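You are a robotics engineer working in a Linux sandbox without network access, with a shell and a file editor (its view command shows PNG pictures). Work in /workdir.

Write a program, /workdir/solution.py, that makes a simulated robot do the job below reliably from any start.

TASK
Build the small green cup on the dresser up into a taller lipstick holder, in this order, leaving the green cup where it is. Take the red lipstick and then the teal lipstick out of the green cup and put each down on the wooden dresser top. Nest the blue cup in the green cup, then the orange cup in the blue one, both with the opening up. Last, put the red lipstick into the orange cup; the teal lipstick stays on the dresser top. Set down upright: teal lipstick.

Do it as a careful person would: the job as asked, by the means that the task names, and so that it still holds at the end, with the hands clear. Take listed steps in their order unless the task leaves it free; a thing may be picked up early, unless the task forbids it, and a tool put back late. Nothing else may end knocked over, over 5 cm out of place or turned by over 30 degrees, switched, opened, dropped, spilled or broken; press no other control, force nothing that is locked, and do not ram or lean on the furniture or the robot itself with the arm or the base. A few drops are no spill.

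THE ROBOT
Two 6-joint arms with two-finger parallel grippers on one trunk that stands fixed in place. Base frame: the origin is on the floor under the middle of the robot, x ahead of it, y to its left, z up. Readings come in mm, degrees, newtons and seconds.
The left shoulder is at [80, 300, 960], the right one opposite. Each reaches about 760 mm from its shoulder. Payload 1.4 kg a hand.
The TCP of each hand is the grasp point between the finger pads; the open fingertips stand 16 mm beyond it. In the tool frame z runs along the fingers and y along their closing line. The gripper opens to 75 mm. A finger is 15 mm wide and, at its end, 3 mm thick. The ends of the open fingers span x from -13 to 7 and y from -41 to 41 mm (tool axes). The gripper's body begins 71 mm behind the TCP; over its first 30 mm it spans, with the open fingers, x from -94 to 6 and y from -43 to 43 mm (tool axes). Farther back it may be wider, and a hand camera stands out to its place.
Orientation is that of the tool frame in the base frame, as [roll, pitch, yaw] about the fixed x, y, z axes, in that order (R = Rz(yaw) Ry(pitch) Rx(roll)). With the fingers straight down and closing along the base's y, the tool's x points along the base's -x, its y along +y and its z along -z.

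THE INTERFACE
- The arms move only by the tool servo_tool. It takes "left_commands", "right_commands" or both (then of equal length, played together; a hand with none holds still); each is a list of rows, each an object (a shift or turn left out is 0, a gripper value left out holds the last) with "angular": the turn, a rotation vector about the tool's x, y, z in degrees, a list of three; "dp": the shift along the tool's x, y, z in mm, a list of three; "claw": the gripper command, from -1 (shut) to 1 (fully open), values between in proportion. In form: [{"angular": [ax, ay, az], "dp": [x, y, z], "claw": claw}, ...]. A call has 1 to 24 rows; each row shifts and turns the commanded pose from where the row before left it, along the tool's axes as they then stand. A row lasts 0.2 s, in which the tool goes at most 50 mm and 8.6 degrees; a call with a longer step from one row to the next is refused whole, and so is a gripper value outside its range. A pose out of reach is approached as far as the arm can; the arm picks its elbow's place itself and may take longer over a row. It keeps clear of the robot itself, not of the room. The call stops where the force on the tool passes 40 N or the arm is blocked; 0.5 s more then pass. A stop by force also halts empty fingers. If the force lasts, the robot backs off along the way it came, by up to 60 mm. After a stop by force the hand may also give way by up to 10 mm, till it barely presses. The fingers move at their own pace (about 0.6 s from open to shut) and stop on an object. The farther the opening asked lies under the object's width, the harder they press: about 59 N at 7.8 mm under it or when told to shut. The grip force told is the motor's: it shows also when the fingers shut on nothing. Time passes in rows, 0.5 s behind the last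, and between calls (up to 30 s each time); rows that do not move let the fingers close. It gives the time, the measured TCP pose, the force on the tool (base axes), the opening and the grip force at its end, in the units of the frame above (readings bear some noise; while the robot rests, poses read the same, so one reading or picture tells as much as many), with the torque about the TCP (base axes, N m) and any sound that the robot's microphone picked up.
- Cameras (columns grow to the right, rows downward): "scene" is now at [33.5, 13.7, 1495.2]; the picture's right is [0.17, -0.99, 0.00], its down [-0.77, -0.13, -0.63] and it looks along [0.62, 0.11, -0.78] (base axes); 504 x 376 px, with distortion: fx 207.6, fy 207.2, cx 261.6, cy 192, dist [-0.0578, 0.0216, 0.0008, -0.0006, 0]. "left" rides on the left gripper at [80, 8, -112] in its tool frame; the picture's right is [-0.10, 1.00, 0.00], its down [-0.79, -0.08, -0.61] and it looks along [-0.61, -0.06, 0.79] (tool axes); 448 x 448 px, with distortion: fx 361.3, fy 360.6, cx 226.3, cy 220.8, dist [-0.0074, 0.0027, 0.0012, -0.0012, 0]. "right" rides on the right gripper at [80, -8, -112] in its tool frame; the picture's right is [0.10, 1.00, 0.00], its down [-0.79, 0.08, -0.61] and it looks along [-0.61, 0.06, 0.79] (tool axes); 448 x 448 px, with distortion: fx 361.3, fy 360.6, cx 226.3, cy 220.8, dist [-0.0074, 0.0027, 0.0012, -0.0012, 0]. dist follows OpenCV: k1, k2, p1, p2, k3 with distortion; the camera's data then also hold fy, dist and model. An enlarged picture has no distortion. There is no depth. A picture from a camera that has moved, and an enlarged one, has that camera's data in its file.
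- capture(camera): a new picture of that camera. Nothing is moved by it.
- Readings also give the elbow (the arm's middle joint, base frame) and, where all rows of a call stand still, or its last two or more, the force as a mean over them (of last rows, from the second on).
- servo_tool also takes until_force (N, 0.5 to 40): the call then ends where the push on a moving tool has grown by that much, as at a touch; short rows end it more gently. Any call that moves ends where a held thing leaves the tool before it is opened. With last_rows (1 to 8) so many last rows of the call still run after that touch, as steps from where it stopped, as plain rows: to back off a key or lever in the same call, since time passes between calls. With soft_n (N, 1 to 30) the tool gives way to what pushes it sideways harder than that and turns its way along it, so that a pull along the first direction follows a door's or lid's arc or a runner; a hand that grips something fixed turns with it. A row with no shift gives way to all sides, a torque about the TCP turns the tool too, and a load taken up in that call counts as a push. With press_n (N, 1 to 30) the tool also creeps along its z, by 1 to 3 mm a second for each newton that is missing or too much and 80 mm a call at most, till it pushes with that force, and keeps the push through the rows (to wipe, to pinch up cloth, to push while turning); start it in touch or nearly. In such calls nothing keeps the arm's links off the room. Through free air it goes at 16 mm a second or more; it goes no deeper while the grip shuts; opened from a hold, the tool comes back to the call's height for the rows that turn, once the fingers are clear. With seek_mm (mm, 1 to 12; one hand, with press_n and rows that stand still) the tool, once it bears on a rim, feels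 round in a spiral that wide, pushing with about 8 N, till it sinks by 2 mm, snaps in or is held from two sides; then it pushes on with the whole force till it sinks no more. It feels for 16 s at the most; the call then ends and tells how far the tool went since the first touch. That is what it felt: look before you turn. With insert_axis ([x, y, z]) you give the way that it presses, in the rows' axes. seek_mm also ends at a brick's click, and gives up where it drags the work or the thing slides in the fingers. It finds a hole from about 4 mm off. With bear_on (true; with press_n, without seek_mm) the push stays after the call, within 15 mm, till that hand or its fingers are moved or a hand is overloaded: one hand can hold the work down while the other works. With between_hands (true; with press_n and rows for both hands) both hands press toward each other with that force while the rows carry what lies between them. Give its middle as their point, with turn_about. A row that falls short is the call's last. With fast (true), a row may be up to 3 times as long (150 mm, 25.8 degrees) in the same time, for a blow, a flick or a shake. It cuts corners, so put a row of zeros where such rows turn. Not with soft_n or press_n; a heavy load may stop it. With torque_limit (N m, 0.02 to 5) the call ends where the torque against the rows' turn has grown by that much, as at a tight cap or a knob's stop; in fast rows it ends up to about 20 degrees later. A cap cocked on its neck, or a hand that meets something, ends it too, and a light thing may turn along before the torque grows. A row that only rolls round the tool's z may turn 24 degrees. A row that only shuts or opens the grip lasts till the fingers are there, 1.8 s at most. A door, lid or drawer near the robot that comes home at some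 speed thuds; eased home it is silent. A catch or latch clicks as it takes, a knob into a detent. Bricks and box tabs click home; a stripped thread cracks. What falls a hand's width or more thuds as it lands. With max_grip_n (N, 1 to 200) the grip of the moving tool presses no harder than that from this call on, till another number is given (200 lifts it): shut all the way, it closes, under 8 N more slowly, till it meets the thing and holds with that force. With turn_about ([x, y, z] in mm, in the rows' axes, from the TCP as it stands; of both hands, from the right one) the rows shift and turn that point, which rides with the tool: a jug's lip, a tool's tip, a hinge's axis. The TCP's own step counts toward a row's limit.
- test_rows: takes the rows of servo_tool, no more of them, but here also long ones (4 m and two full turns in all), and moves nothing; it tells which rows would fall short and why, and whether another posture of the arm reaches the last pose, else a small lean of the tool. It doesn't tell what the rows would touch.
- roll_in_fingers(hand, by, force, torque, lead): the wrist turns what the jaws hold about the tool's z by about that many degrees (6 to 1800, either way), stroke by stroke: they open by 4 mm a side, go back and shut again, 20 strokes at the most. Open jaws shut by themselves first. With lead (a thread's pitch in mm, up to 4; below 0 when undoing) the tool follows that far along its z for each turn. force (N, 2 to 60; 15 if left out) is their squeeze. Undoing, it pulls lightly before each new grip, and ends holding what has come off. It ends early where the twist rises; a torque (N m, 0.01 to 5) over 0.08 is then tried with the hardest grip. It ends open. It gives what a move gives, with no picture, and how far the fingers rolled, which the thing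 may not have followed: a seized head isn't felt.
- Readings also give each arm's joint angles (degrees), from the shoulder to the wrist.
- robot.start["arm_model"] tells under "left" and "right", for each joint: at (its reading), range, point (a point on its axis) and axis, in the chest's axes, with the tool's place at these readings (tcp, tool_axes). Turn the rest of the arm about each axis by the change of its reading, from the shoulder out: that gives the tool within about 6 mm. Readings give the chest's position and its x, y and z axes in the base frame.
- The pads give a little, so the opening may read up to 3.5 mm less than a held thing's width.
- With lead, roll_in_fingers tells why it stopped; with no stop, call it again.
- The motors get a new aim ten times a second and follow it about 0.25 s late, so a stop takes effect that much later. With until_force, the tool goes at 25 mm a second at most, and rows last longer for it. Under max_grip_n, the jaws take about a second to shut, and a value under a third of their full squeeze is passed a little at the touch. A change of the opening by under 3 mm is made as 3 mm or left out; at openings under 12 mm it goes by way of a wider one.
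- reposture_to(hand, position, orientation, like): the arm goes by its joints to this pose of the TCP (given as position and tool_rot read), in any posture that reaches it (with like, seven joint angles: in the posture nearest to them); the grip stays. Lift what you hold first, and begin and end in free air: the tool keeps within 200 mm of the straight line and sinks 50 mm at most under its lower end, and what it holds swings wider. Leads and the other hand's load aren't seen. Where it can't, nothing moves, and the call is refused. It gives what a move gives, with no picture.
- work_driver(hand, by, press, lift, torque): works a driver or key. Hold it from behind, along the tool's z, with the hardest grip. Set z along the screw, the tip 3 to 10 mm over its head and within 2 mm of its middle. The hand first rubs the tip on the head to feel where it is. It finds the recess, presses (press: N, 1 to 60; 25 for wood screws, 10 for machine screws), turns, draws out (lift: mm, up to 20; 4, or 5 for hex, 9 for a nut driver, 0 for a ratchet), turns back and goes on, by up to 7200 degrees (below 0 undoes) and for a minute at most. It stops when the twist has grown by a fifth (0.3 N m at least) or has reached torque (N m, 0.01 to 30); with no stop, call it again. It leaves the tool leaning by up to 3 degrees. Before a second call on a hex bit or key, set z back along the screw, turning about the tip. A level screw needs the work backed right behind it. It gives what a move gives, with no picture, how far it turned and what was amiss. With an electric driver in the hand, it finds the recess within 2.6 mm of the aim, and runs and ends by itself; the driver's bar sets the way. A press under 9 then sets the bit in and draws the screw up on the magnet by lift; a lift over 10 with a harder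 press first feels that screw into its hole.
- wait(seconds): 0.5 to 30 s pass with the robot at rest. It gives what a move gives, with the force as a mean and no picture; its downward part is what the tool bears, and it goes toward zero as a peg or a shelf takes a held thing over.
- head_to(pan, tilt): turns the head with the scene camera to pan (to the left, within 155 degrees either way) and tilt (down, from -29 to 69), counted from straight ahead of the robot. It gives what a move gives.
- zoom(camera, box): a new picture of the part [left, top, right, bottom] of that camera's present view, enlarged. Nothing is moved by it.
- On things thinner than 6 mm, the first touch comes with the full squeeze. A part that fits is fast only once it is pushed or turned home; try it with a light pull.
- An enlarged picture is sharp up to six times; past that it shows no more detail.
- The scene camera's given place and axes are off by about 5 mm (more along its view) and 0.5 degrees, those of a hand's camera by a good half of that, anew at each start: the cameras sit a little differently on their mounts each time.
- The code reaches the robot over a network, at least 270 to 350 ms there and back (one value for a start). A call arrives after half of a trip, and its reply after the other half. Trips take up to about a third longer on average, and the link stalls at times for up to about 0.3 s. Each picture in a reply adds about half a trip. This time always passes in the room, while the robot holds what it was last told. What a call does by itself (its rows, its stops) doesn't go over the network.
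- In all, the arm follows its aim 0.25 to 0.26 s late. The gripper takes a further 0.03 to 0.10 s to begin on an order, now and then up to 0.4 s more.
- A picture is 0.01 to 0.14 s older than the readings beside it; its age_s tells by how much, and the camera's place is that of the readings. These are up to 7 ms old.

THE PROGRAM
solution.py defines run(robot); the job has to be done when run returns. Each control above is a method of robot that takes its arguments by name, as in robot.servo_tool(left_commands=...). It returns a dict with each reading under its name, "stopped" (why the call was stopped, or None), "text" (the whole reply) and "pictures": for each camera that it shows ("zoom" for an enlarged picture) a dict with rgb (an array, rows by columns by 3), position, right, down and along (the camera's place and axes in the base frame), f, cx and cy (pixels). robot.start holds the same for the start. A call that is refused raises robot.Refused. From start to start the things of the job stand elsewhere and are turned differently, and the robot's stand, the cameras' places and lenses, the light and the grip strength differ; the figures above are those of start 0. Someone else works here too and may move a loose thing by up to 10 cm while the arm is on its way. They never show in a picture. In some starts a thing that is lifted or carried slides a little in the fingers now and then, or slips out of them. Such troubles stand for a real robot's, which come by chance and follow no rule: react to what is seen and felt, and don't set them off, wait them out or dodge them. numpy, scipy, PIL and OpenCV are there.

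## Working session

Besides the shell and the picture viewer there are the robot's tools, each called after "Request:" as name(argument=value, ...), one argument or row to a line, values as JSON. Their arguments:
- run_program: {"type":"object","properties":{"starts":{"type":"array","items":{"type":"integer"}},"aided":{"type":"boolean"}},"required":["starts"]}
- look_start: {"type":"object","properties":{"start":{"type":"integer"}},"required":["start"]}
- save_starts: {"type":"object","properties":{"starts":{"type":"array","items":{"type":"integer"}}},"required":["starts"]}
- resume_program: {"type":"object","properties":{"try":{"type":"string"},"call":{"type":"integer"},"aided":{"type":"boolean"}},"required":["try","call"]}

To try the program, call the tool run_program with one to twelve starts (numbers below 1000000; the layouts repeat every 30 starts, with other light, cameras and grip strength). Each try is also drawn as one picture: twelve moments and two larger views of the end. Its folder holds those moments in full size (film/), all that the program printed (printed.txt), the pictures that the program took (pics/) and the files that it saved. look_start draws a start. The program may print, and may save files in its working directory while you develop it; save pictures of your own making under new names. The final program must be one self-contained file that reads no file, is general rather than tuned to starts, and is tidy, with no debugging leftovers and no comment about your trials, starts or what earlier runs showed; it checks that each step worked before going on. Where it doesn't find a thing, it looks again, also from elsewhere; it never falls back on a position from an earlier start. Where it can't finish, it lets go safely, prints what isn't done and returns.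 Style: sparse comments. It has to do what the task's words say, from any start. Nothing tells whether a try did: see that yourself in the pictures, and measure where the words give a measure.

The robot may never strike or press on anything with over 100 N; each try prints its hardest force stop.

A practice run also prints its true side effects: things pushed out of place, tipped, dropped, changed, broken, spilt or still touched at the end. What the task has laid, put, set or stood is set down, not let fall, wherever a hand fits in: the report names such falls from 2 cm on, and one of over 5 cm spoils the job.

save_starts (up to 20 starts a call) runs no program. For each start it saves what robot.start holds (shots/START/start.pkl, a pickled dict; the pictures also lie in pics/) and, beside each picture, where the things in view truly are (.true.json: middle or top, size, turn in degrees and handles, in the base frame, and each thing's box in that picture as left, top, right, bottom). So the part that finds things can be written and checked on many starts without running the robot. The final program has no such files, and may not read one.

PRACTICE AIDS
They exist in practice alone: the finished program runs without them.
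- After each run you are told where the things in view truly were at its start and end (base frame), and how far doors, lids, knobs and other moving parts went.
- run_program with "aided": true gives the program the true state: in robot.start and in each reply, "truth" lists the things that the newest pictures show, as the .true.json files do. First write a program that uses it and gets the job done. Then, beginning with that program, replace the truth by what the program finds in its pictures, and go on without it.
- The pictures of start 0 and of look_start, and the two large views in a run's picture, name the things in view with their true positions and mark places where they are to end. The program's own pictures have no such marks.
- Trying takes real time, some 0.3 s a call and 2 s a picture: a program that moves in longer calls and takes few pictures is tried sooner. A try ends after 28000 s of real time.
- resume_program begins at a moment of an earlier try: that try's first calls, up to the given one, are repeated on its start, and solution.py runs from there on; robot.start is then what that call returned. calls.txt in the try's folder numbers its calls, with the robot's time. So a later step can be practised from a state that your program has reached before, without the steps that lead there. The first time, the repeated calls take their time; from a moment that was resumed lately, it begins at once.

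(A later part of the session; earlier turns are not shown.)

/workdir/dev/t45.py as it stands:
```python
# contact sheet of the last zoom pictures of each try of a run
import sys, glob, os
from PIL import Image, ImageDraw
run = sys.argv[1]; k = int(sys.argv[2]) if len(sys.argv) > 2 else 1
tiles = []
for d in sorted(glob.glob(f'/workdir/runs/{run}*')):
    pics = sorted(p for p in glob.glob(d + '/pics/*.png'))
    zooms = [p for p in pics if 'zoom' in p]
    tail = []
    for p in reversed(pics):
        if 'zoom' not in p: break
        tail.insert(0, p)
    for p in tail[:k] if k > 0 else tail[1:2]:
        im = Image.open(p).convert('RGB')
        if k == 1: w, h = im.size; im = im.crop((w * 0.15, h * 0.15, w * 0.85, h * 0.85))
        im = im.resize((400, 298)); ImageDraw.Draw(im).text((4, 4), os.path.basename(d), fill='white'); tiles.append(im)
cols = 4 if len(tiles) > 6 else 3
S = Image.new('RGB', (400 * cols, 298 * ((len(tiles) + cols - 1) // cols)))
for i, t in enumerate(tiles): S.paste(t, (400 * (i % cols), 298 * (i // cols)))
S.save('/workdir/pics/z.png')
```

View /workdir/pics/slip15018.png

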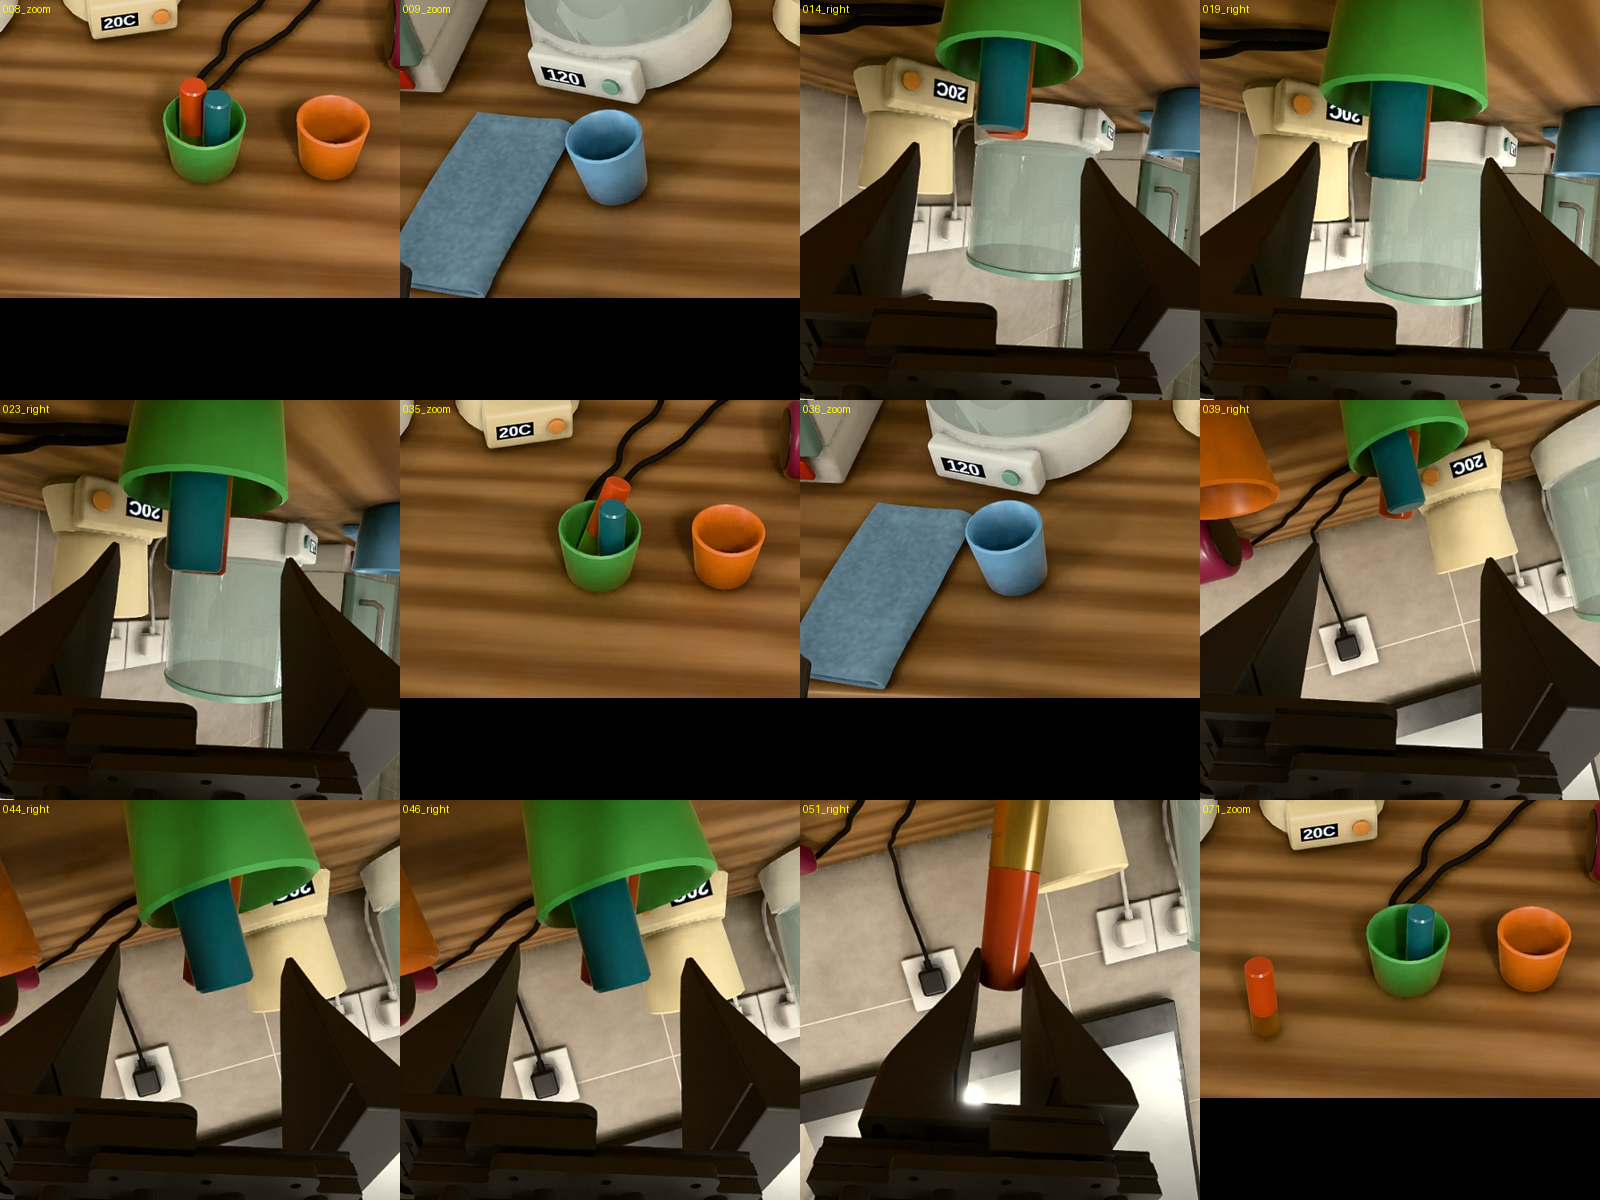

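Request:
run_program(
  starts=[18000,18002,18003,18005,18006,18008,18011,18012,18014,18016],
)

```text
start 18000: the program ran to its end; ended at 275 s after 153 calls; force stops 0; side effects: none; picture: runs/025_start18000/film.png
truly, at the start (base frame, mm): dressing counter top [630.0, -50.0, 840.0], turned -90.0 degrees; dosing cup middle [667.0, 269.0, 870.0], turned -137.0 degrees; stacking cup middle [649.0, 127.0, 865.0], turned -119.0 degrees; stacking cup middle [586.0, -38.0, 865.0], turned -26.0 degrees; hairbrush middle [610.0, -298.0, 854.0], turned -10.0 degrees; face cloth middle [630.0, 421.0, 846.0], its own corners [[546.0, 477.0, 843.0], [546.0, 473.0, 849.0], [723.0, 449.0, 849.0], [723.0, 453.0, 843.0]], 53% lying open; lid middle [639.0, 133.0, 897.0], turned -119.0 degrees; lid middle [659.0, 121.0, 897.0], turned -119.0 degrees; dresser left top drawer middle [724.0, 517.0, 723.0], slid to 0.0 (shut 0.0, open 335.0); hair dryer middle [857.0, -188.0, 876.0], turned -90.0 degrees; dresser middle top drawer middle [724.0, -50.0, 723.0], slid to 0.0 (shut 0.0, open 335.0); bottle steriliser middle [847.0, 341.0, 945.0], turned -102.0 degrees
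truly, at the end (base frame, mm): dressing counter top [630.0, -50.0, 840.0], turned -90.0 degrees; lipstick middle [738.0, 231.0, 874.0], turned -104.0 degrees; dosing cup middle [646.0, 128.0, 894.0], turned -153.0 degrees; stacking cup middle [646.0, 128.0, 865.0], turned -120.0 degrees; stacking cup middle [645.0, 128.0, 925.0], turned -11.0 degrees; hairbrush middle [610.0, -298.0, 854.0], turned -10.0 degrees; face cloth middle [630.0, 421.0, 846.0], its own corners [[546.0, 477.0, 843.0], [546.0, 473.0, 849.0], [723.0, 449.0, 849.0], [723.0, 453.0, 843.0]], 53% lying open; lid middle [645.0, 128.0, 957.0], turned -119.0 degrees
truly, parts that move: dresser left top drawer slides from 0 (shut) to 335 (open) mm: 0 at the start, 0 to 0 on the way, 0 at the end; dresser middle top drawer slides from 0 (shut) to 335 (open) mm: 0 at the start, 0 to 0 on the way, 0 at the end; steriliser button slides from 0 (shut) to 3 (open) mm: -0 at the start, -0 to -0 on the way, -0 at the end; bottle steriliser lid turns from 0 (shut) to 100 (open) degrees: -0 at the start, -0 to -0 on the way, -0 at the end; hot towel cabinet switch turns from 0 (shut) to 18 (open) degrees: -0 at the start, -0 to -0 on the way, -0 at the end; bottle warmer button slides from 0 (shut) to 3 (open) mm: -0 at the start, -0 to -0 on the way, -0 at the end; hair dryer switch turns from 0 (shut) to 18 (open) degrees: -0 at the start, -0 to -0 on the way, -0 at the end; dresser middle second drawer slides from 0 (shut) to 335 (open) mm: 0 at the start, 0 to 0 on the way, 0 at the end

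start 18002: the program ran to its end; ended at 275 s after 151 calls; force stops 0; side effects: none; picture: runs/025_start18002/film.png
truly, at the start (base frame, mm): dressing counter top [630.0, -50.0, 840.0], turned -90.0 degrees; dosing cup middle [574.0, 247.0, 870.0], turned -172.0 degrees; stacking cup middle [664.0, 136.0, 865.0], turned -169.0 degrees; stacking cup middle [630.0, -126.0, 865.0], turned -50.0 degrees; hairbrush middle [610.0, -298.0, 854.0], turned -10.0 degrees; face cloth middle [630.0, 421.0, 846.0], its own corners [[546.0, 477.0, 843.0], [546.0, 473.0, 849.0], [723.0, 449.0, 849.0], [723.0, 453.0, 843.0]], 53% lying open; lid middle [662.0, 147.0, 897.0], turned -169.0 degrees; lid middle [666.0, 125.0, 897.0], turned -169.0 degrees; clip-in hair piece middle [622.0, -653.0, 841.0], its own corners [[587.0, -540.0, 841.0], [580.0, -761.0, 841.0], [650.0, -766.0, 842.0], [657.0, -545.0, 841.0]], 100% lying open; dresser left top drawer middle [724.0, 517.0, 723.0], slid to 0.0 (shut 0.0, open 335.0); hair dryer middle [857.0, -188.0, 876.0], turned -90.0 degrees; dresser middle top drawer middle [724.0, -50.0, 723.0], slid to 0.0 (shut 0.0, open 335.0)
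truly, at the end (base frame, mm): dressing counter top [630.0, -50.0, 840.0], turned -90.0 degrees; lipstick middle [641.0, 303.0, 874.0], turned -155.0 degrees; dosing cup middle [662.0, 139.0, 895.0], turned 174.0 degrees; stacking cup middle [663.0, 139.0, 865.0], turned -171.0 degrees; stacking cup middle [661.0, 140.0, 930.0], turned -51.0 degrees; hairbrush middle [610.0, -298.0, 854.0], turned -10.0 degrees; lid middle [641.0, 303.0, 891.0], turned -155.0 degrees; face cloth middle [630.0, 421.0, 846.0], its own corners [[546.0, 477.0, 843.0], [546.0, 473.0, 849.0], [723.0, 449.0, 849.0], [723.0, 453.0, 843.0]], 53% lying open; lid middle [661.0, 139.0, 962.0], turned -132.0 degrees; face cloth middle [630.0, 631.0, 846.0], its own corners [[534.0, 663.0, 843.0], [535.0, 660.0, 849.0], [712.0, 683.0, 849.0], [711.0, 686.0, 843.0]], 53% lying open
truly, parts that move: dresser left top drawer slides from 0 (shut) to 335 (open) mm: 0 at the start, 0 to 0 on the way, 0 at the end; dresser middle top drawer slides from 0 (shut) to 335 (open) mm: 0 at the start, 0 to 0 on the way, 0 at the end; bottle steriliser lid turns from 0 (shut) to 100 (open) degrees: -0 at the start, -0 to -0 on the way, -0 at the end; hot towel cabinet switch turns from 0 (shut) to 18 (open) degrees: -0 at the start, -0 to -0 on the way, -0 at the end; bottle warmer button slides from 0 (shut) to 3 (open) mm: -0 at the start, -0 to -0 on the way, -0 at the end; hair dryer switch turns from 0 (shut) to 18 (open) degrees: -0 at the start, -0 to -0 on the way, -0 at the end; steriliser button slides from 0 (shut) to 3 (open) mm: -0 at the start, -0 to -0 on the way, -0 at the end; hot towel cabinet door turns from 0 (shut) to 110 (open) degrees: 0 at the start, 0 to 0 on the way, 0 at the end

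start 18003: the program ran to its end; ended at 276 s after 139 calls; force stops 0; side effects: none; picture: runs/025_start18003/film.png
truly, at the start (base frame, mm): dosing cup middle [555.0, 155.0, 870.0], turned 112.0 degrees; stacking cup middle [604.0, 45.0, 865.0], turned 24.0 degrees; stacking cup middle [563.0, -79.0, 865.0], turned -41.0 degrees; hairbrush middle [560.0, -348.0, 854.0], turned -10.0 degrees; face cloth middle [580.0, 371.0, 846.0], its own corners [[496.0, 427.0, 843.0], [496.0, 423.0, 849.0], [673.0, 399.0, 849.0], [673.0, 403.0, 843.0]], 53% lying open; lid middle [599.0, 56.0, 897.0], turned 24.0 degrees; face cloth middle [580.0, 581.0, 846.0], its own corners [[484.0, 613.0, 843.0], [485.0, 610.0, 849.0], [662.0, 633.0, 849.0], [661.0, 636.0, 843.0]], 53% lying open; lid middle [609.0, 35.0, 897.0], turned 24.0 degrees; hot towel cabinet switch middle [696.0, 470.0, 867.0], turned to -0.0 degrees (shut 0.0, open 18.0); dresser left top drawer middle [674.0, 467.0, 723.0], slid to 0.0 (shut 0.0, open 335.0); hair dryer middle [807.0, -238.0, 876.0], turned -90.0 degrees; dresser middle top drawer middle [674.0, -100.0, 723.0], slid to 0.0 (shut 0.0, open 335.0); bottle steriliser middle [797.0, 291.0, 945.0], turned -102.0 degrees; hot towel cabinet door middle [689.0, 578.0, 981.0], turned to 0.0 degrees (shut 0.0, open 110.0); bottle steriliser lid middle [798.0, 290.0, 1058.0], turned to -0.0 degrees (shut 0.0, open 100.0); dresser left second drawer middle [672.0, 467.0, 577.0], slid to 0.0 (shut 0.0, open 335.0)
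truly, at the end (base frame, mm): dressing counter top [580.0, -100.0, 840.0], turned -90.0 degrees; lipstick middle [652.0, -51.0, 874.0], turned 16.0 degrees; dosing cup middle [602.0, 44.0, 894.0], turned 104.0 degrees; stacking cup middle [602.0, 45.0, 865.0], turned 22.0 degrees; stacking cup middle [602.0, 43.0, 924.0], turned -38.0 degrees; hairbrush middle [560.0, -348.0, 854.0], turned -10.0 degrees; face cloth middle [580.0, 371.0, 846.0], its own corners [[496.0, 427.0, 843.0], [496.0, 423.0, 849.0], [673.0, 399.0, 849.0], [673.0, 403.0, 843.0]], 53% lying open; face cloth middle [580.0, 581.0, 846.0], its own corners [[484.0, 613.0, 843.0], [485.0, 610.0, 849.0], [662.0, 633.0, 849.0], [661.0, 636.0, 843.0]], 53% lying open; lid middle [601.0, 41.0, 956.0], turned 47.0 degrees
truly, parts that move: hot towel cabinet switch turns from 0 (shut) to 18 (open) degrees: -0 at the start, -0 to -0 on the way, -0 at the end; dresser left top drawer slides from 0 (shut) to 335 (open) mm: 0 at the start, 0 to 0 on the way, 0 at the end; dresser middle top drawer slides from 0 (shut) to 335 (open) mm: 0 at the start, 0 to 0 on the way, 0 at the end; hot towel cabinet door turns from 0 (shut) to 110 (open) degrees: 0 at the start, 0 to 0 on the way, 0 at the end; bottle steriliser lid turns from 0 (shut) to 100 (open) degrees: -0 at the start, -0 to -0 on the way, -0 at the end; dresser left second drawer slides from 0 (shut) to 335 (open) mm: 0 at the start, 0 to 0 on the way, 0 at the end; steriliser button slides from 0 (shut) to 3 (open) mm: -0 at the start, -0 to -0 on the way, -0 at the end; bottle warmer button slides from 0 (shut) to 3 (open) mm: -0 at the start, -0 to -0 on the way, -0 at the end

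start 18005: the program ran to its end; ended at 272 s after 148 calls; force stops 0; side effects: none; picture: runs/025_start18005/film.png
truly, at the start (base frame, mm): dressing counter top [530.0, -100.0, 840.0], turned -90.0 degrees; dosing cup middle [483.0, 94.0, 870.0], turned -18.0 degrees; stacking cup middle [483.0, -34.0, 865.0], turned -85.0 degrees; stacking cup middle [512.0, -129.0, 865.0], turned -69.0 degrees; hairbrush middle [510.0, -348.0, 854.0], turned -10.0 degrees; face cloth middle [530.0, 371.0, 846.0], its own corners [[446.0, 427.0, 843.0], [446.0, 423.0, 849.0], [623.0, 399.0, 849.0], [623.0, 403.0, 843.0]], 53% lying open; lid middle [472.0, -35.0, 897.0], turned -85.0 degrees; lid middle [494.0, -33.0, 897.0], turned -85.0 degrees; hot towel cabinet switch middle [646.0, 470.0, 867.0], turned to -0.0 degrees (shut 0.0, open 18.0); face cloth middle [530.0, 581.0, 846.0], its own corners [[434.0, 613.0, 843.0], [435.0, 610.0, 849.0], [612.0, 633.0, 849.0], [611.0, 636.0, 843.0]], 53% lying open; dresser left top drawer middle [624.0, 467.0, 723.0], slid to 0.0 (shut 0.0, open 335.0); hair dryer middle [757.0, -238.0, 876.0], turned -90.0 degrees; dresser middle top drawer middle [624.0, -100.0, 723.0], slid to 0.0 (shut 0.0, open 335.0); bottle steriliser middle [747.0, 291.0, 945.0], turned -102.0 degrees; hot towel cabinet door middle [639.0, 578.0, 981.0], turned to 0.0 degrees (shut 0.0, open 110.0); bottle steriliser lid middle [748.0, 290.0, 1058.0], turned to -0.0 degrees (shut 0.0, open 100.0)
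truly, at the end (base frame, mm): lipstick middle [481.0, -36.0, 939.0], turned -54.0 degrees; dressing counter top [530.0, -100.0, 840.0], turned -90.0 degrees; lipstick middle [579.0, 59.0, 874.0], turned -70.0 degrees; dosing cup middle [481.0, -35.0, 894.0], turned -25.0 degrees; stacking cup middle [481.0, -35.0, 865.0], turned -86.0 degrees; stacking cup middle [481.0, -35.0, 924.0], turned -61.0 degrees; hairbrush middle [510.0, -348.0, 854.0], turned -10.0 degrees; face cloth middle [530.0, 371.0, 846.0], its own corners [[446.0, 427.0, 843.0], [446.0, 423.0, 849.0], [623.0, 399.0, 849.0], [623.0, 403.0, 843.0]], 53% lying open; face cloth middle [530.0, 581.0, 846.0], its own corners [[434.0, 613.0, 843.0], [435.0, 610.0, 849.0], [612.0, 633.0, 849.0], [611.0, 636.0, 843.0]], 53% lying open; lid middle [481.0, -36.0, 956.0], turned -54.0 degrees; lid middle [579.0, 59.0, 891.0], turned -70.0 degrees; dresser left top drawer middle [624.0, 467.0, 723.0], slid to 0.0 (shut 0.0, open 335.0); hot towel cabinet door middle [639.0, 578.0, 981.0], turned to 0.0 degrees (shut 0.0, open 110.0); clip-in hair piece middle [522.0, -703.0, 841.0], its own corners [[487.0, -590.0, 841.0], [480.0, -811.0, 841.0], [550.0, -816.0, 842.0], [557.0, -595.0, 841.0]], 100% lying open; hair dryer middle [757.0, -238.0, 876.0], turned -90.0 degrees
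truly, parts that move: hot towel cabinet switch turns from 0 (shut) to 18 (open) degrees: -0 at the start, -0 to -0 on the way, -0 at the end; dresser left top drawer slides from 0 (shut) to 335 (open) mm: 0 at the start, 0 to 0 on the way, 0 at the end; dresser middle top drawer slides from 0 (shut) to 335 (open) mm: 0 at the start, 0 to 0 on the way, 0 at the end; hot towel cabinet door turns from 0 (shut) to 110 (open) degrees: 0 at the start, 0 to 0 on the way, 0 at the end; bottle steriliser lid turns from 0 (shut) to 100 (open) degrees: -0 at the start, -0 to -0 on the way, -0 at the end; straightener arm turns from 0 (shut) to 8 (open) degrees: -0 at the start, -0 to -0 on the way, -0 at the end; steriliser button slides from 0 (shut) to 3 (open) mm: -0 at the start, -0 to -0 on the way, -0 at the end; bottle warmer button slides from 0 (shut) to 3 (open) mm: -0 at the start, -0 to -0 on the way, -0 at the end

start 18006: the program ran to its end; ended at 334 s after 193 calls; force stops 0; side effects: none; picture: runs/025_start18006/film.png
truly, at the start (base frame, mm): dressing counter top [580.0, -100.0, 840.0], turned -90.0 degrees; dosing cup middle [529.0, 188.0, 870.0], turned 64.0 degrees; stacking cup middle [534.0, 69.0, 865.0], turned -29.0 degrees; stacking cup middle [605.0, -187.0, 865.0], turned -81.0 degrees; hairbrush middle [560.0, -348.0, 854.0], turned -10.0 degrees; face cloth middle [580.0, 371.0, 846.0], its own corners [[496.0, 427.0, 843.0], [496.0, 423.0, 849.0], [673.0, 399.0, 849.0], [673.0, 403.0, 843.0]], 53% lying open; lid middle [540.0, 79.0, 897.0], turned -29.0 degrees; lid middle [528.0, 59.0, 897.0], turned -29.0 degrees; face cloth middle [580.0, 581.0, 846.0], its own corners [[484.0, 613.0, 843.0], [485.0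, 610.0, 849.0], [662.0, 633.0, 849.0], [661.0, 636.0, 843.0]], 53% lying open; dresser left top drawer middle [674.0, 467.0, 723.0], slid to 0.0 (shut 0.0, open 335.0); hair dryer middle [807.0, -238.0, 876.0], turned -90.0 degrees; dresser middle top drawer middle [674.0, -100.0, 723.0], slid to 0.0 (shut 0.0, open 335.0); bottle steriliser middle [797.0, 291.0, 945.0], turned -102.0 degrees; hot towel cabinet door middle [689.0, 578.0, 981.0], turned to 0.0 degrees (shut 0.0, open 110.0); bottle steriliser lid middle [798.0, 290.0, 1058.0], turned to -0.0 degrees (shut 0.0, open 100.0); dresser left second drawer middle [672.0, 467.0, 577.0], slid to 0.0 (shut 0.0, open 335.0)
truly, at the end (base frame, mm): lipstick middle [533.0, 69.0, 946.0], turned 25.0 degrees; dressing counter top [580.0, -100.0, 840.0], turned -90.0 degrees; lipstick middle [642.0, -16.0, 874.0], turned -43.0 degrees; dosing cup middle [535.0, 66.0, 894.0], turned 56.0 degrees; stacking cup middle [536.0, 66.0, 865.0], turned -28.0 degrees; stacking cup middle [534.0, 65.0, 931.0], turned -38.0 degrees; hairbrush middle [560.0, -348.0, 854.0], turned -10.0 degrees; face cloth middle [580.0, 371.0, 846.0], its own corners [[496.0, 427.0, 843.0], [496.0, 423.0, 849.0], [673.0, 399.0, 849.0], [673.0, 403.0, 843.0]], 53% lying open; lid middle [533.0, 69.0, 963.0], turned 25.0 degrees; face cloth middle [580.0, 581.0, 846.0], its own corners [[484.0, 613.0, 843.0], [485.0, 610.0, 849.0], [662.0, 633.0, 849.0], [661.0, 636.0, 843.0]], 53% lying open
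truly, parts that move: dresser left top drawer slides from 0 (shut) to 335 (open) mm: 0 at the start, 0 to 0 on the way, 0 at the end; dresser middle top drawer slides from 0 (shut) to 335 (open) mm: 0 at the start, 0 to 0 on the way, 0 at the end; hot towel cabinet door turns from 0 (shut) to 110 (open) degrees: 0 at the start, 0 to 0 on the way, 0 at the end; bottle steriliser lid turns from 0 (shut) to 100 (open) degrees: -0 at the start, -0 to -0 on the way, -0 at the end; dresser left second drawer slides from 0 (shut) to 335 (open) mm: 0 at the start, 0 to 0 on the way, 0 at the end; steriliser button slides from 0 (shut) to 3 (open) mm: -0 at the start, -0 to -0 on the way, -0 at the end; hot towel cabinet switch turns from 0 (shut) to 18 (open) degrees: -0 at the start, -0 to -0 on the way, -0 at the end; hair dryer switch turns from 0 (shut) to 18 (open) degrees: -0 at the start, -0 to -0 on the way, -0 at the end
Looking again: the orange one has met something on its way down.

start 18008: the program ran to its end; ended at 289 s after 160 calls; force stops 0; side effects: none; picture: runs/025_start18008/film.png
truly, at the start (base frame, mm): dressing counter top [580.0, -100.0, 840.0], turned -90.0 degrees; dosing cup middle [526.0, 115.0, 870.0], turned -152.0 degrees; stacking cup middle [638.0, 72.0, 865.0], turned 156.0 degrees; stacking cup middle [562.0, -171.0, 865.0], turned 101.0 degrees; hairbrush middle [560.0, -348.0, 854.0], turned -10.0 degrees; face cloth middle [580.0, 371.0, 846.0], its own corners [[496.0, 427.0, 843.0], [496.0, 423.0, 849.0], [673.0, 399.0, 849.0], [673.0, 403.0, 843.0]], 53% lying open; lid middle [643.0, 83.0, 897.0], turned 156.0 degrees; face cloth middle [580.0, 581.0, 846.0], its own corners [[484.0, 613.0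, 843.0], [485.0, 610.0, 849.0], [662.0, 633.0, 849.0], [661.0, 636.0, 843.0]], 53% lying open; lid middle [633.0, 61.0, 897.0], turned 156.0 degrees; dresser left top drawer middle [674.0, 467.0, 723.0], slid to 0.0 (shut 0.0, open 335.0); hair dryer middle [807.0, -238.0, 876.0], turned -90.0 degrees; dresser middle top drawer middle [674.0, -100.0, 723.0], slid to 0.0 (shut 0.0, open 335.0); bottle steriliser middle [797.0, 291.0, 945.0], turned -102.0 degrees; hot towel cabinet door middle [689.0, 578.0, 981.0], turned to 0.0 degrees (shut 0.0, open 110.0); bottle steriliser lid middle [798.0, 290.0, 1058.0], turned to -0.0 degrees (shut 0.0, open 100.0)
truly, at the end (base frame, mm): lipstick middle [634.0, 76.0, 940.0], turned 132.0 degrees; dressing counter top [580.0, -100.0, 840.0], turned -90.0 degrees; lipstick middle [652.0, 169.0, 874.0], turned -174.0 degrees; dosing cup middle [638.0, 73.0, 894.0], turned -156.0 degrees; stacking cup middle [639.0, 72.0, 865.0], turned 155.0 degrees; stacking cup middle [637.0, 73.0, 925.0], turned 98.0 degrees; hairbrush middle [560.0, -348.0, 854.0], turned -10.0 degrees; face cloth middle [580.0, 371.0, 846.0], its own corners [[496.0, 427.0, 843.0], [496.0, 423.0, 849.0], [673.0, 399.0, 849.0], [673.0, 403.0, 843.0]], 53% lying open; face cloth middle [580.0, 581.0, 846.0], its own corners [[484.0, 613.0, 843.0], [485.0, 610.0, 849.0], [662.0, 633.0, 849.0], [661.0, 636.0, 843.0]], 53% lying open; lid middle [652.0, 169.0, 891.0], turned -174.0 degrees; hot towel cabinet switch middle [696.0, 470.0, 867.0], turned to -0.0 degrees (shut 0.0, open 18.0); lid middle [634.0, 76.0, 957.0], turned 132.0 degrees
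truly, parts that move: dresser left top drawer slides from 0 (shut) to 335 (open) mm: 0 at the start, 0 to 0 on the way, 0 at the end; dresser middle top drawer slides from 0 (shut) to 335 (open) mm: 0 at the start, 0 to 0 on the way, 0 at the end; hot towel cabinet door turns from 0 (shut) to 110 (open) degrees: 0 at the start, 0 to 0 on the way, 0 at the end; bottle steriliser lid turns from 0 (shut) to 100 (open) degrees: -0 at the start, -0 to -0 on the way, -0 at the end; hot towel cabinet switch turns from 0 (shut) to 18 (open) degrees: -0 at the start, -0 to -0 on the way, -0 at the end; steriliser button slides from 0 (shut) to 3 (open) mm: -0 at the start, -0 to -0 on the way, -0 at the end; dresser middle second drawer slides from 0 (shut) to 335 (open) mm: 0 at the start, 0 to 0 on the way, 0 at the end; bottle warmer button slides from 0 (shut) to 3 (open) mm: -0 at the start, -0 to -0 on the way, -0 at the end

start 18011: the program ran to its end; ended at 262 s after 141 calls; force stops 0; side effects: none; picture: runs/025_start18011/film.png
truly, at the start (base frame, mm): dressing counter top [580.0, -100.0, 840.0], turned -90.0 degrees; dosing cup middle [558.0, 240.0, 870.0], turned -52.0 degrees; stacking cup middle [556.0, 40.0, 865.0], turned 44.0 degrees; stacking cup middle [627.0, -171.0, 865.0], turned -132.0 degrees; hairbrush middle [560.0, -348.0, 854.0], turned -10.0 degrees; face cloth middle [580.0, 371.0, 846.0], its own corners [[496.0, 427.0, 843.0], [496.0, 423.0, 849.0], [673.0, 399.0, 849.0], [673.0, 403.0, 843.0]], 53% lying open; lid middle [548.0, 48.0, 897.0], turned 44.0 degrees; lid middle [564.0, 32.0, 897.0], turned 44.0 degrees; face cloth middle [580.0, 581.0, 846.0], its own corners [[484.0, 613.0, 843.0],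 [485.0, 610.0, 849.0], [662.0, 633.0, 849.0], [661.0, 636.0, 843.0]], 53% lying open; dresser left top drawer middle [674.0, 467.0, 723.0], slid to 0.0 (shut 0.0, open 335.0); hair dryer middle [807.0, -238.0, 876.0], turned -90.0 degrees; dresser middle top drawer middle [674.0, -100.0, 723.0], slid to 0.0 (shut 0.0, open 335.0); bottle steriliser middle [797.0, 291.0, 945.0], turned -102.0 degrees; hot towel cabinet door middle [689.0, 578.0, 981.0], turned to 0.0 degrees (shut 0.0, open 110.0); bottle steriliser lid middle [798.0, 290.0, 1058.0], turned to -0.0 degrees (shut 0.0, open 100.0); dresser left second drawer middle [672.0, 467.0, 577.0], slid to 0.0 (shut 0.0, open 335.0)
truly, at the end (base frame, mm): dressing counter top [580.0, -100.0, 840.0], turned -90.0 degrees; lipstick middle [671.0, -48.0, 874.0], turned 37.0 degrees; dosing cup middle [555.0, 41.0, 894.0], turned -62.0 degrees; stacking cup middle [555.0, 41.0, 865.0], turned 46.0 degrees; stacking cup middle [554.0, 41.0, 925.0], turned -99.0 degrees; hairbrush middle [560.0, -348.0, 854.0], turned -10.0 degrees; face cloth middle [580.0, 371.0, 846.0], its own corners [[496.0, 427.0, 843.0], [496.0, 423.0, 849.0], [673.0, 399.0, 849.0], [673.0, 403.0, 843.0]], 53% lying open; lid middle [550.0, 43.0, 957.0], turned 53.0 degrees; face cloth middle [580.0, 581.0, 846.0], its own corners [[484.0, 613.0, 843.0], [485.0, 610.0, 849.0], [662.0, 633.0, 849.0], [661.0, 636.0, 843.0]], 53% lying open
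truly, parts that move: dresser left top drawer slides from 0 (shut) to 335 (open) mm: 0 at the start, 0 to 0 on the way, 0 at the end; dresser middle top drawer slides from 0 (shut) to 335 (open) mm: 0 at the start, 0 to 0 on the way, 0 at the end; hot towel cabinet door turns from 0 (shut) to 110 (open) degrees: 0 at the start, 0 to 0 on the way, 0 at the end; bottle steriliser lid turns from 0 (shut) to 100 (open) degrees: -0 at the start, -0 to -0 on the way, -0 at the end; dresser left second drawer slides from 0 (shut) to 335 (open) mm: 0 at the start, 0 to 0 on the way, 0 at the end; steriliser button slides from 0 (shut) to 3 (open) mm: -0 at the start, -0 to -0 on the way, -0 at the end; hot towel cabinet switch turns from 0 (shut) to 18 (open) degrees: -0 at the start, -0 to -0 on the way, -0 at the end; hair dryer switch turns from 0 (shut) to 18 (open) degrees: -0 at the start, -0 to -0 on the way, -0 at the end

start 18012: the program ran to its end; ended at 309 s after 163 calls; force stops 0; side effects: none; picture: runs/025_start18012/film.png
truly, at the start (base frame, mm): dressing counter top [630.0, -150.0, 840.0], turned -90.0 degrees; dosing cup middle [683.0, 99.0, 870.0], turned -11.0 degrees; stacking cup middle [559.0, -64.0, 865.0], turned 82.0 degrees; stacking cup middle [670.0, -200.0, 865.0], turned 132.0 degrees; hairbrush middle [610.0, -398.0, 854.0], turned -10.0 degrees; face cloth middle [630.0, 321.0, 846.0], its own corners [[546.0, 377.0, 843.0], [546.0, 373.0, 849.0], [723.0, 349.0, 849.0], [723.0, 353.0, 843.0]], 53% lying open; lid middle [548.0, -62.0, 897.0], turned 82.0 degrees; lid middle [570.0, -65.0, 897.0], turned 82.0 degrees; face cloth middle [630.0, 531.0, 846.0], its own corners [[534.0, 563.0, 843.0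], [535.0, 560.0, 849.0], [712.0, 583.0, 849.0], [711.0, 586.0, 843.0]], 53% lying open; dresser left top drawer middle [724.0, 417.0, 723.0], slid to 0.0 (shut 0.0, open 335.0); dresser middle top drawer middle [724.0, -150.0, 723.0], slid to 0.0 (shut 0.0, open 335.0); hair dryer middle [857.0, -288.0, 876.0], turned -90.0 degrees; hot towel cabinet door middle [739.0, 528.0, 981.0], turned to 0.0 degrees (shut 0.0, open 110.0)
truly, at the end (base frame, mm): lipstick middle [557.0, -64.0, 940.0], turned 97.0 degrees; dressing counter top [630.0, -150.0, 840.0], turned -90.0 degrees; lipstick middle [689.0, 8.0, 874.0], turned 99.0 degrees; dosing cup middle [556.0, -65.0, 894.0], turned -34.0 degrees; stacking cup middle [556.0, -65.0, 865.0], turned 83.0 degrees; stacking cup middle [556.0, -65.0, 924.0], turned 147.0 degrees; hairbrush middle [610.0, -398.0, 854.0], turned -10.0 degrees; face cloth middle [630.0, 321.0, 846.0], its own corners [[546.0, 377.0, 843.0], [546.0, 373.0, 849.0], [723.0, 349.0, 849.0], [723.0, 353.0, 843.0]], 53% lying open; lid middle [557.0, -64.0, 956.0], turned 97.0 degrees; face cloth middle [630.0, 531.0, 846.0], its own corners [[534.0, 563.0, 843.0], [535.0, 560.0, 849.0], [712.0, 583.0, 849.0], [711.0, 586.0, 843.0]], 53% lying open
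truly, parts that move: dresser left top drawer slides from 0 (shut) to 335 (open) mm: 0 at the start, 0 to 0 on the way, 0 at the end; dresser middle top drawer slides from 0 (shut) to 335 (open) mm: 0 at the start, 0 to 0 on the way, 0 at the end; hot towel cabinet door turns from 0 (shut) to 110 (open) degrees: 0 at the start, 0 to 0 on the way, 0 at the end; dresser middle second drawer slides from 0 (shut) to 335 (open) mm: 0 at the start, 0 to 0 on the way, 0 at the end; steriliser button slides from 0 (shut) to 3 (open) mm: -0 at the start, -0 to -0 on the way, -0 at the end; bottle steriliser lid turns from 0 (shut) to 100 (open) degrees: -0 at the start, -0 to -0 on the way, -0 at the end; bottle warmer button slides from 0 (shut) to 3 (open) mm: -0 at the start, -0 to -0 on the way, -0 at the end; demister button slides from 0 (shut) to 3 (open) mm: -0 at the start, -0 to -0 on the way, -0 at the end
Looking again: something may have been moved.

start 18014: the program ran to its end; ended at 310 s after 174 calls; force stops 0; side effects: none; picture: runs/025_start18014/film.png
truly, at the start (base frame, mm): dressing counter top [630.0, -50.0, 840.0], turned -90.0 degrees; dosing cup middle [658.0, 254.0, 870.0], turned -143.0 degrees; stacking cup middle [692.0, 24.0, 865.0], turned 17.0 degrees; stacking cup middle [556.0, -74.0, 865.0], turned 12.0 degrees; hairbrush middle [610.0, -298.0, 854.0], turned -10.0 degrees; face cloth middle [630.0, 421.0, 846.0], its own corners [[546.0, 477.0, 843.0], [546.0, 473.0, 849.0], [723.0, 449.0, 849.0], [723.0, 453.0, 843.0]], 53% lying open; lid middle [689.0, 35.0, 897.0], turned 17.0 degrees; lid middle [695.0, 13.0, 897.0], turned 17.0 degrees; dresser left top drawer middle [724.0, 517.0, 723.0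], slid to 0.0 (shut 0.0, open 335.0); hair dryer middle [857.0, -188.0, 876.0], turned -90.0 degrees; dresser middle top drawer middle [724.0, -50.0, 723.0], slid to 0.0 (shut 0.0, open 335.0); bottle steriliser middle [847.0, 341.0, 945.0], turned -102.0 degrees
truly, at the end (base frame, mm): dressing counter top [630.0, -50.0, 840.0], turned -90.0 degrees; lipstick middle [633.0, -103.0, 874.0], turned 2.0 degrees; dosing cup middle [696.0, 22.0, 894.0], turned -165.0 degrees; stacking cup middle [697.0, 21.0, 865.0], turned 18.0 degrees; stacking cup middle [693.0, 22.0, 930.0], turned 27.0 degrees; hairbrush middle [610.0, -298.0, 854.0], turned -10.0 degrees; face cloth middle [630.0, 421.0, 846.0], its own corners [[546.0, 477.0, 843.0], [546.0, 473.0, 849.0], [723.0, 449.0, 849.0], [723.0, 453.0, 843.0]], 53% lying open; lid middle [633.0, -103.0, 891.0], turned 2.0 degrees
truly, parts that move: dresser left top drawer slides from 0 (shut) to 335 (open) mm: 0 at the start, 0 to 0 on the way, 0 at the end; dresser middle top drawer slides from 0 (shut) to 335 (open) mm: 0 at the start, 0 to 0 on the way, 0 at the end; steriliser button slides from 0 (shut) to 3 (open) mm: -0 at the start, -0 to -0 on the way, -0 at the end; bottle steriliser lid turns from 0 (shut) to 100 (open) degrees: -0 at the start, -0 to -0 on the way, -0 at the end; bottle warmer button slides from 0 (shut) to 3 (open) mm: -0 at the start, -0 to -0 on the way, -0 at the end; hair dryer switch turns from 0 (shut) to 18 (open) degrees: -0 at the start, -0 to -0 on the way, -0 at the end; dresser middle second drawer slides from 0 (shut) to 335 (open) mm: 0 at the start, 0 to 0 on the way, 0 at the end; hot towel cabinet switch turns from 0 (shut) to 18 (open) degrees: -0 at the start,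 -0 to -0 on the way, -0 at the end
Looking again: something may have been moved.

start 18016: the program ran to its end; ended at 298 s after 152 calls; force stops 0; side effects: none; picture: runs/025_start18016/film.png
truly, at the start (base frame, mm): dressing counter top [630.0, -50.0, 840.0], turned -90.0 degrees; dosing cup middle [659.0, 191.0, 870.0], turned 175.0 degrees; stacking cup middle [657.0, 59.0, 865.0], turned -6.0 degrees; stacking cup middle [638.0, -72.0, 865.0], turned -139.0 degrees; hairbrush middle [610.0, -298.0, 854.0], turned -10.0 degrees; face cloth middle [630.0, 421.0, 846.0], its own corners [[546.0, 477.0, 843.0], [546.0, 473.0, 849.0], [723.0, 449.0, 849.0], [723.0, 453.0, 843.0]], 53% lying open; lid middle [658.0, 70.0, 897.0], turned -6.0 degrees; lid middle [656.0, 48.0, 897.0], turned -6.0 degrees; dresser left top drawer middle [724.0, 517.0, 723.0], slid to 0.0 (shut 0.0, open 335.0); hair dryer middle [857.0, -188.0, 876.0], turned -90.0 degrees; dresser middle top drawer middle [724.0, -50.0, 723.0], slid to 0.0 (shut 0.0, open 335.0)
truly, at the end (base frame, mm): lipstick middle [652.0, 59.0, 947.0], turned 47.0 degrees; dressing counter top [630.0, -50.0, 840.0], turned -90.0 degrees; lipstick middle [721.0, -81.0, 874.0], turned -22.0 degrees; dosing cup middle [652.0, 61.0, 894.0], turned 159.0 degrees; stacking cup middle [653.0, 60.0, 865.0], turned -6.0 degrees; stacking cup middle [651.0, 61.0, 932.0], turned -145.0 degrees; hairbrush middle [610.0, -298.0, 854.0], turned -10.0 degrees; face cloth middle [630.0, 421.0, 846.0], its own corners [[546.0, 477.0, 843.0], [546.0, 473.0, 849.0], [723.0, 449.0, 849.0], [723.0, 453.0, 843.0]], 53% lying open
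truly, parts that move: dresser left top drawer slides from 0 (shut) to 335 (open) mm: 0 at the start, 0 to 0 on the way, 0 at the end; dresser middle top drawer slides from 0 (shut) to 335 (open) mm: 0 at the start, 0 to 0 on the way, 0 at the end; steriliser button slides from 0 (shut) to 3 (open) mm: -0 at the start, -0 to -0 on the way, -0 at the end; bottle warmer button slides from 0 (shut) to 3 (open) mm: -0 at the start, -0 to -0 on the way, -0 at the end; bottle steriliser lid turns from 0 (shut) to 100 (open) degrees: -0 at the start, -0 to -0 on the way, -0 at the end; hair dryer switch turns from 0 (shut) to 18 (open) degrees: -0 at the start, -0 to -0 on the way, -0 at the end; dresser middle second drawer slides from 0 (shut) to 335 (open) mm: 0 at the start, 0 to 0 on the way, 0 at the end
```

```bash
cd /workdir && python3 dev/t45.py 025 0
```

```text
(no output)
```

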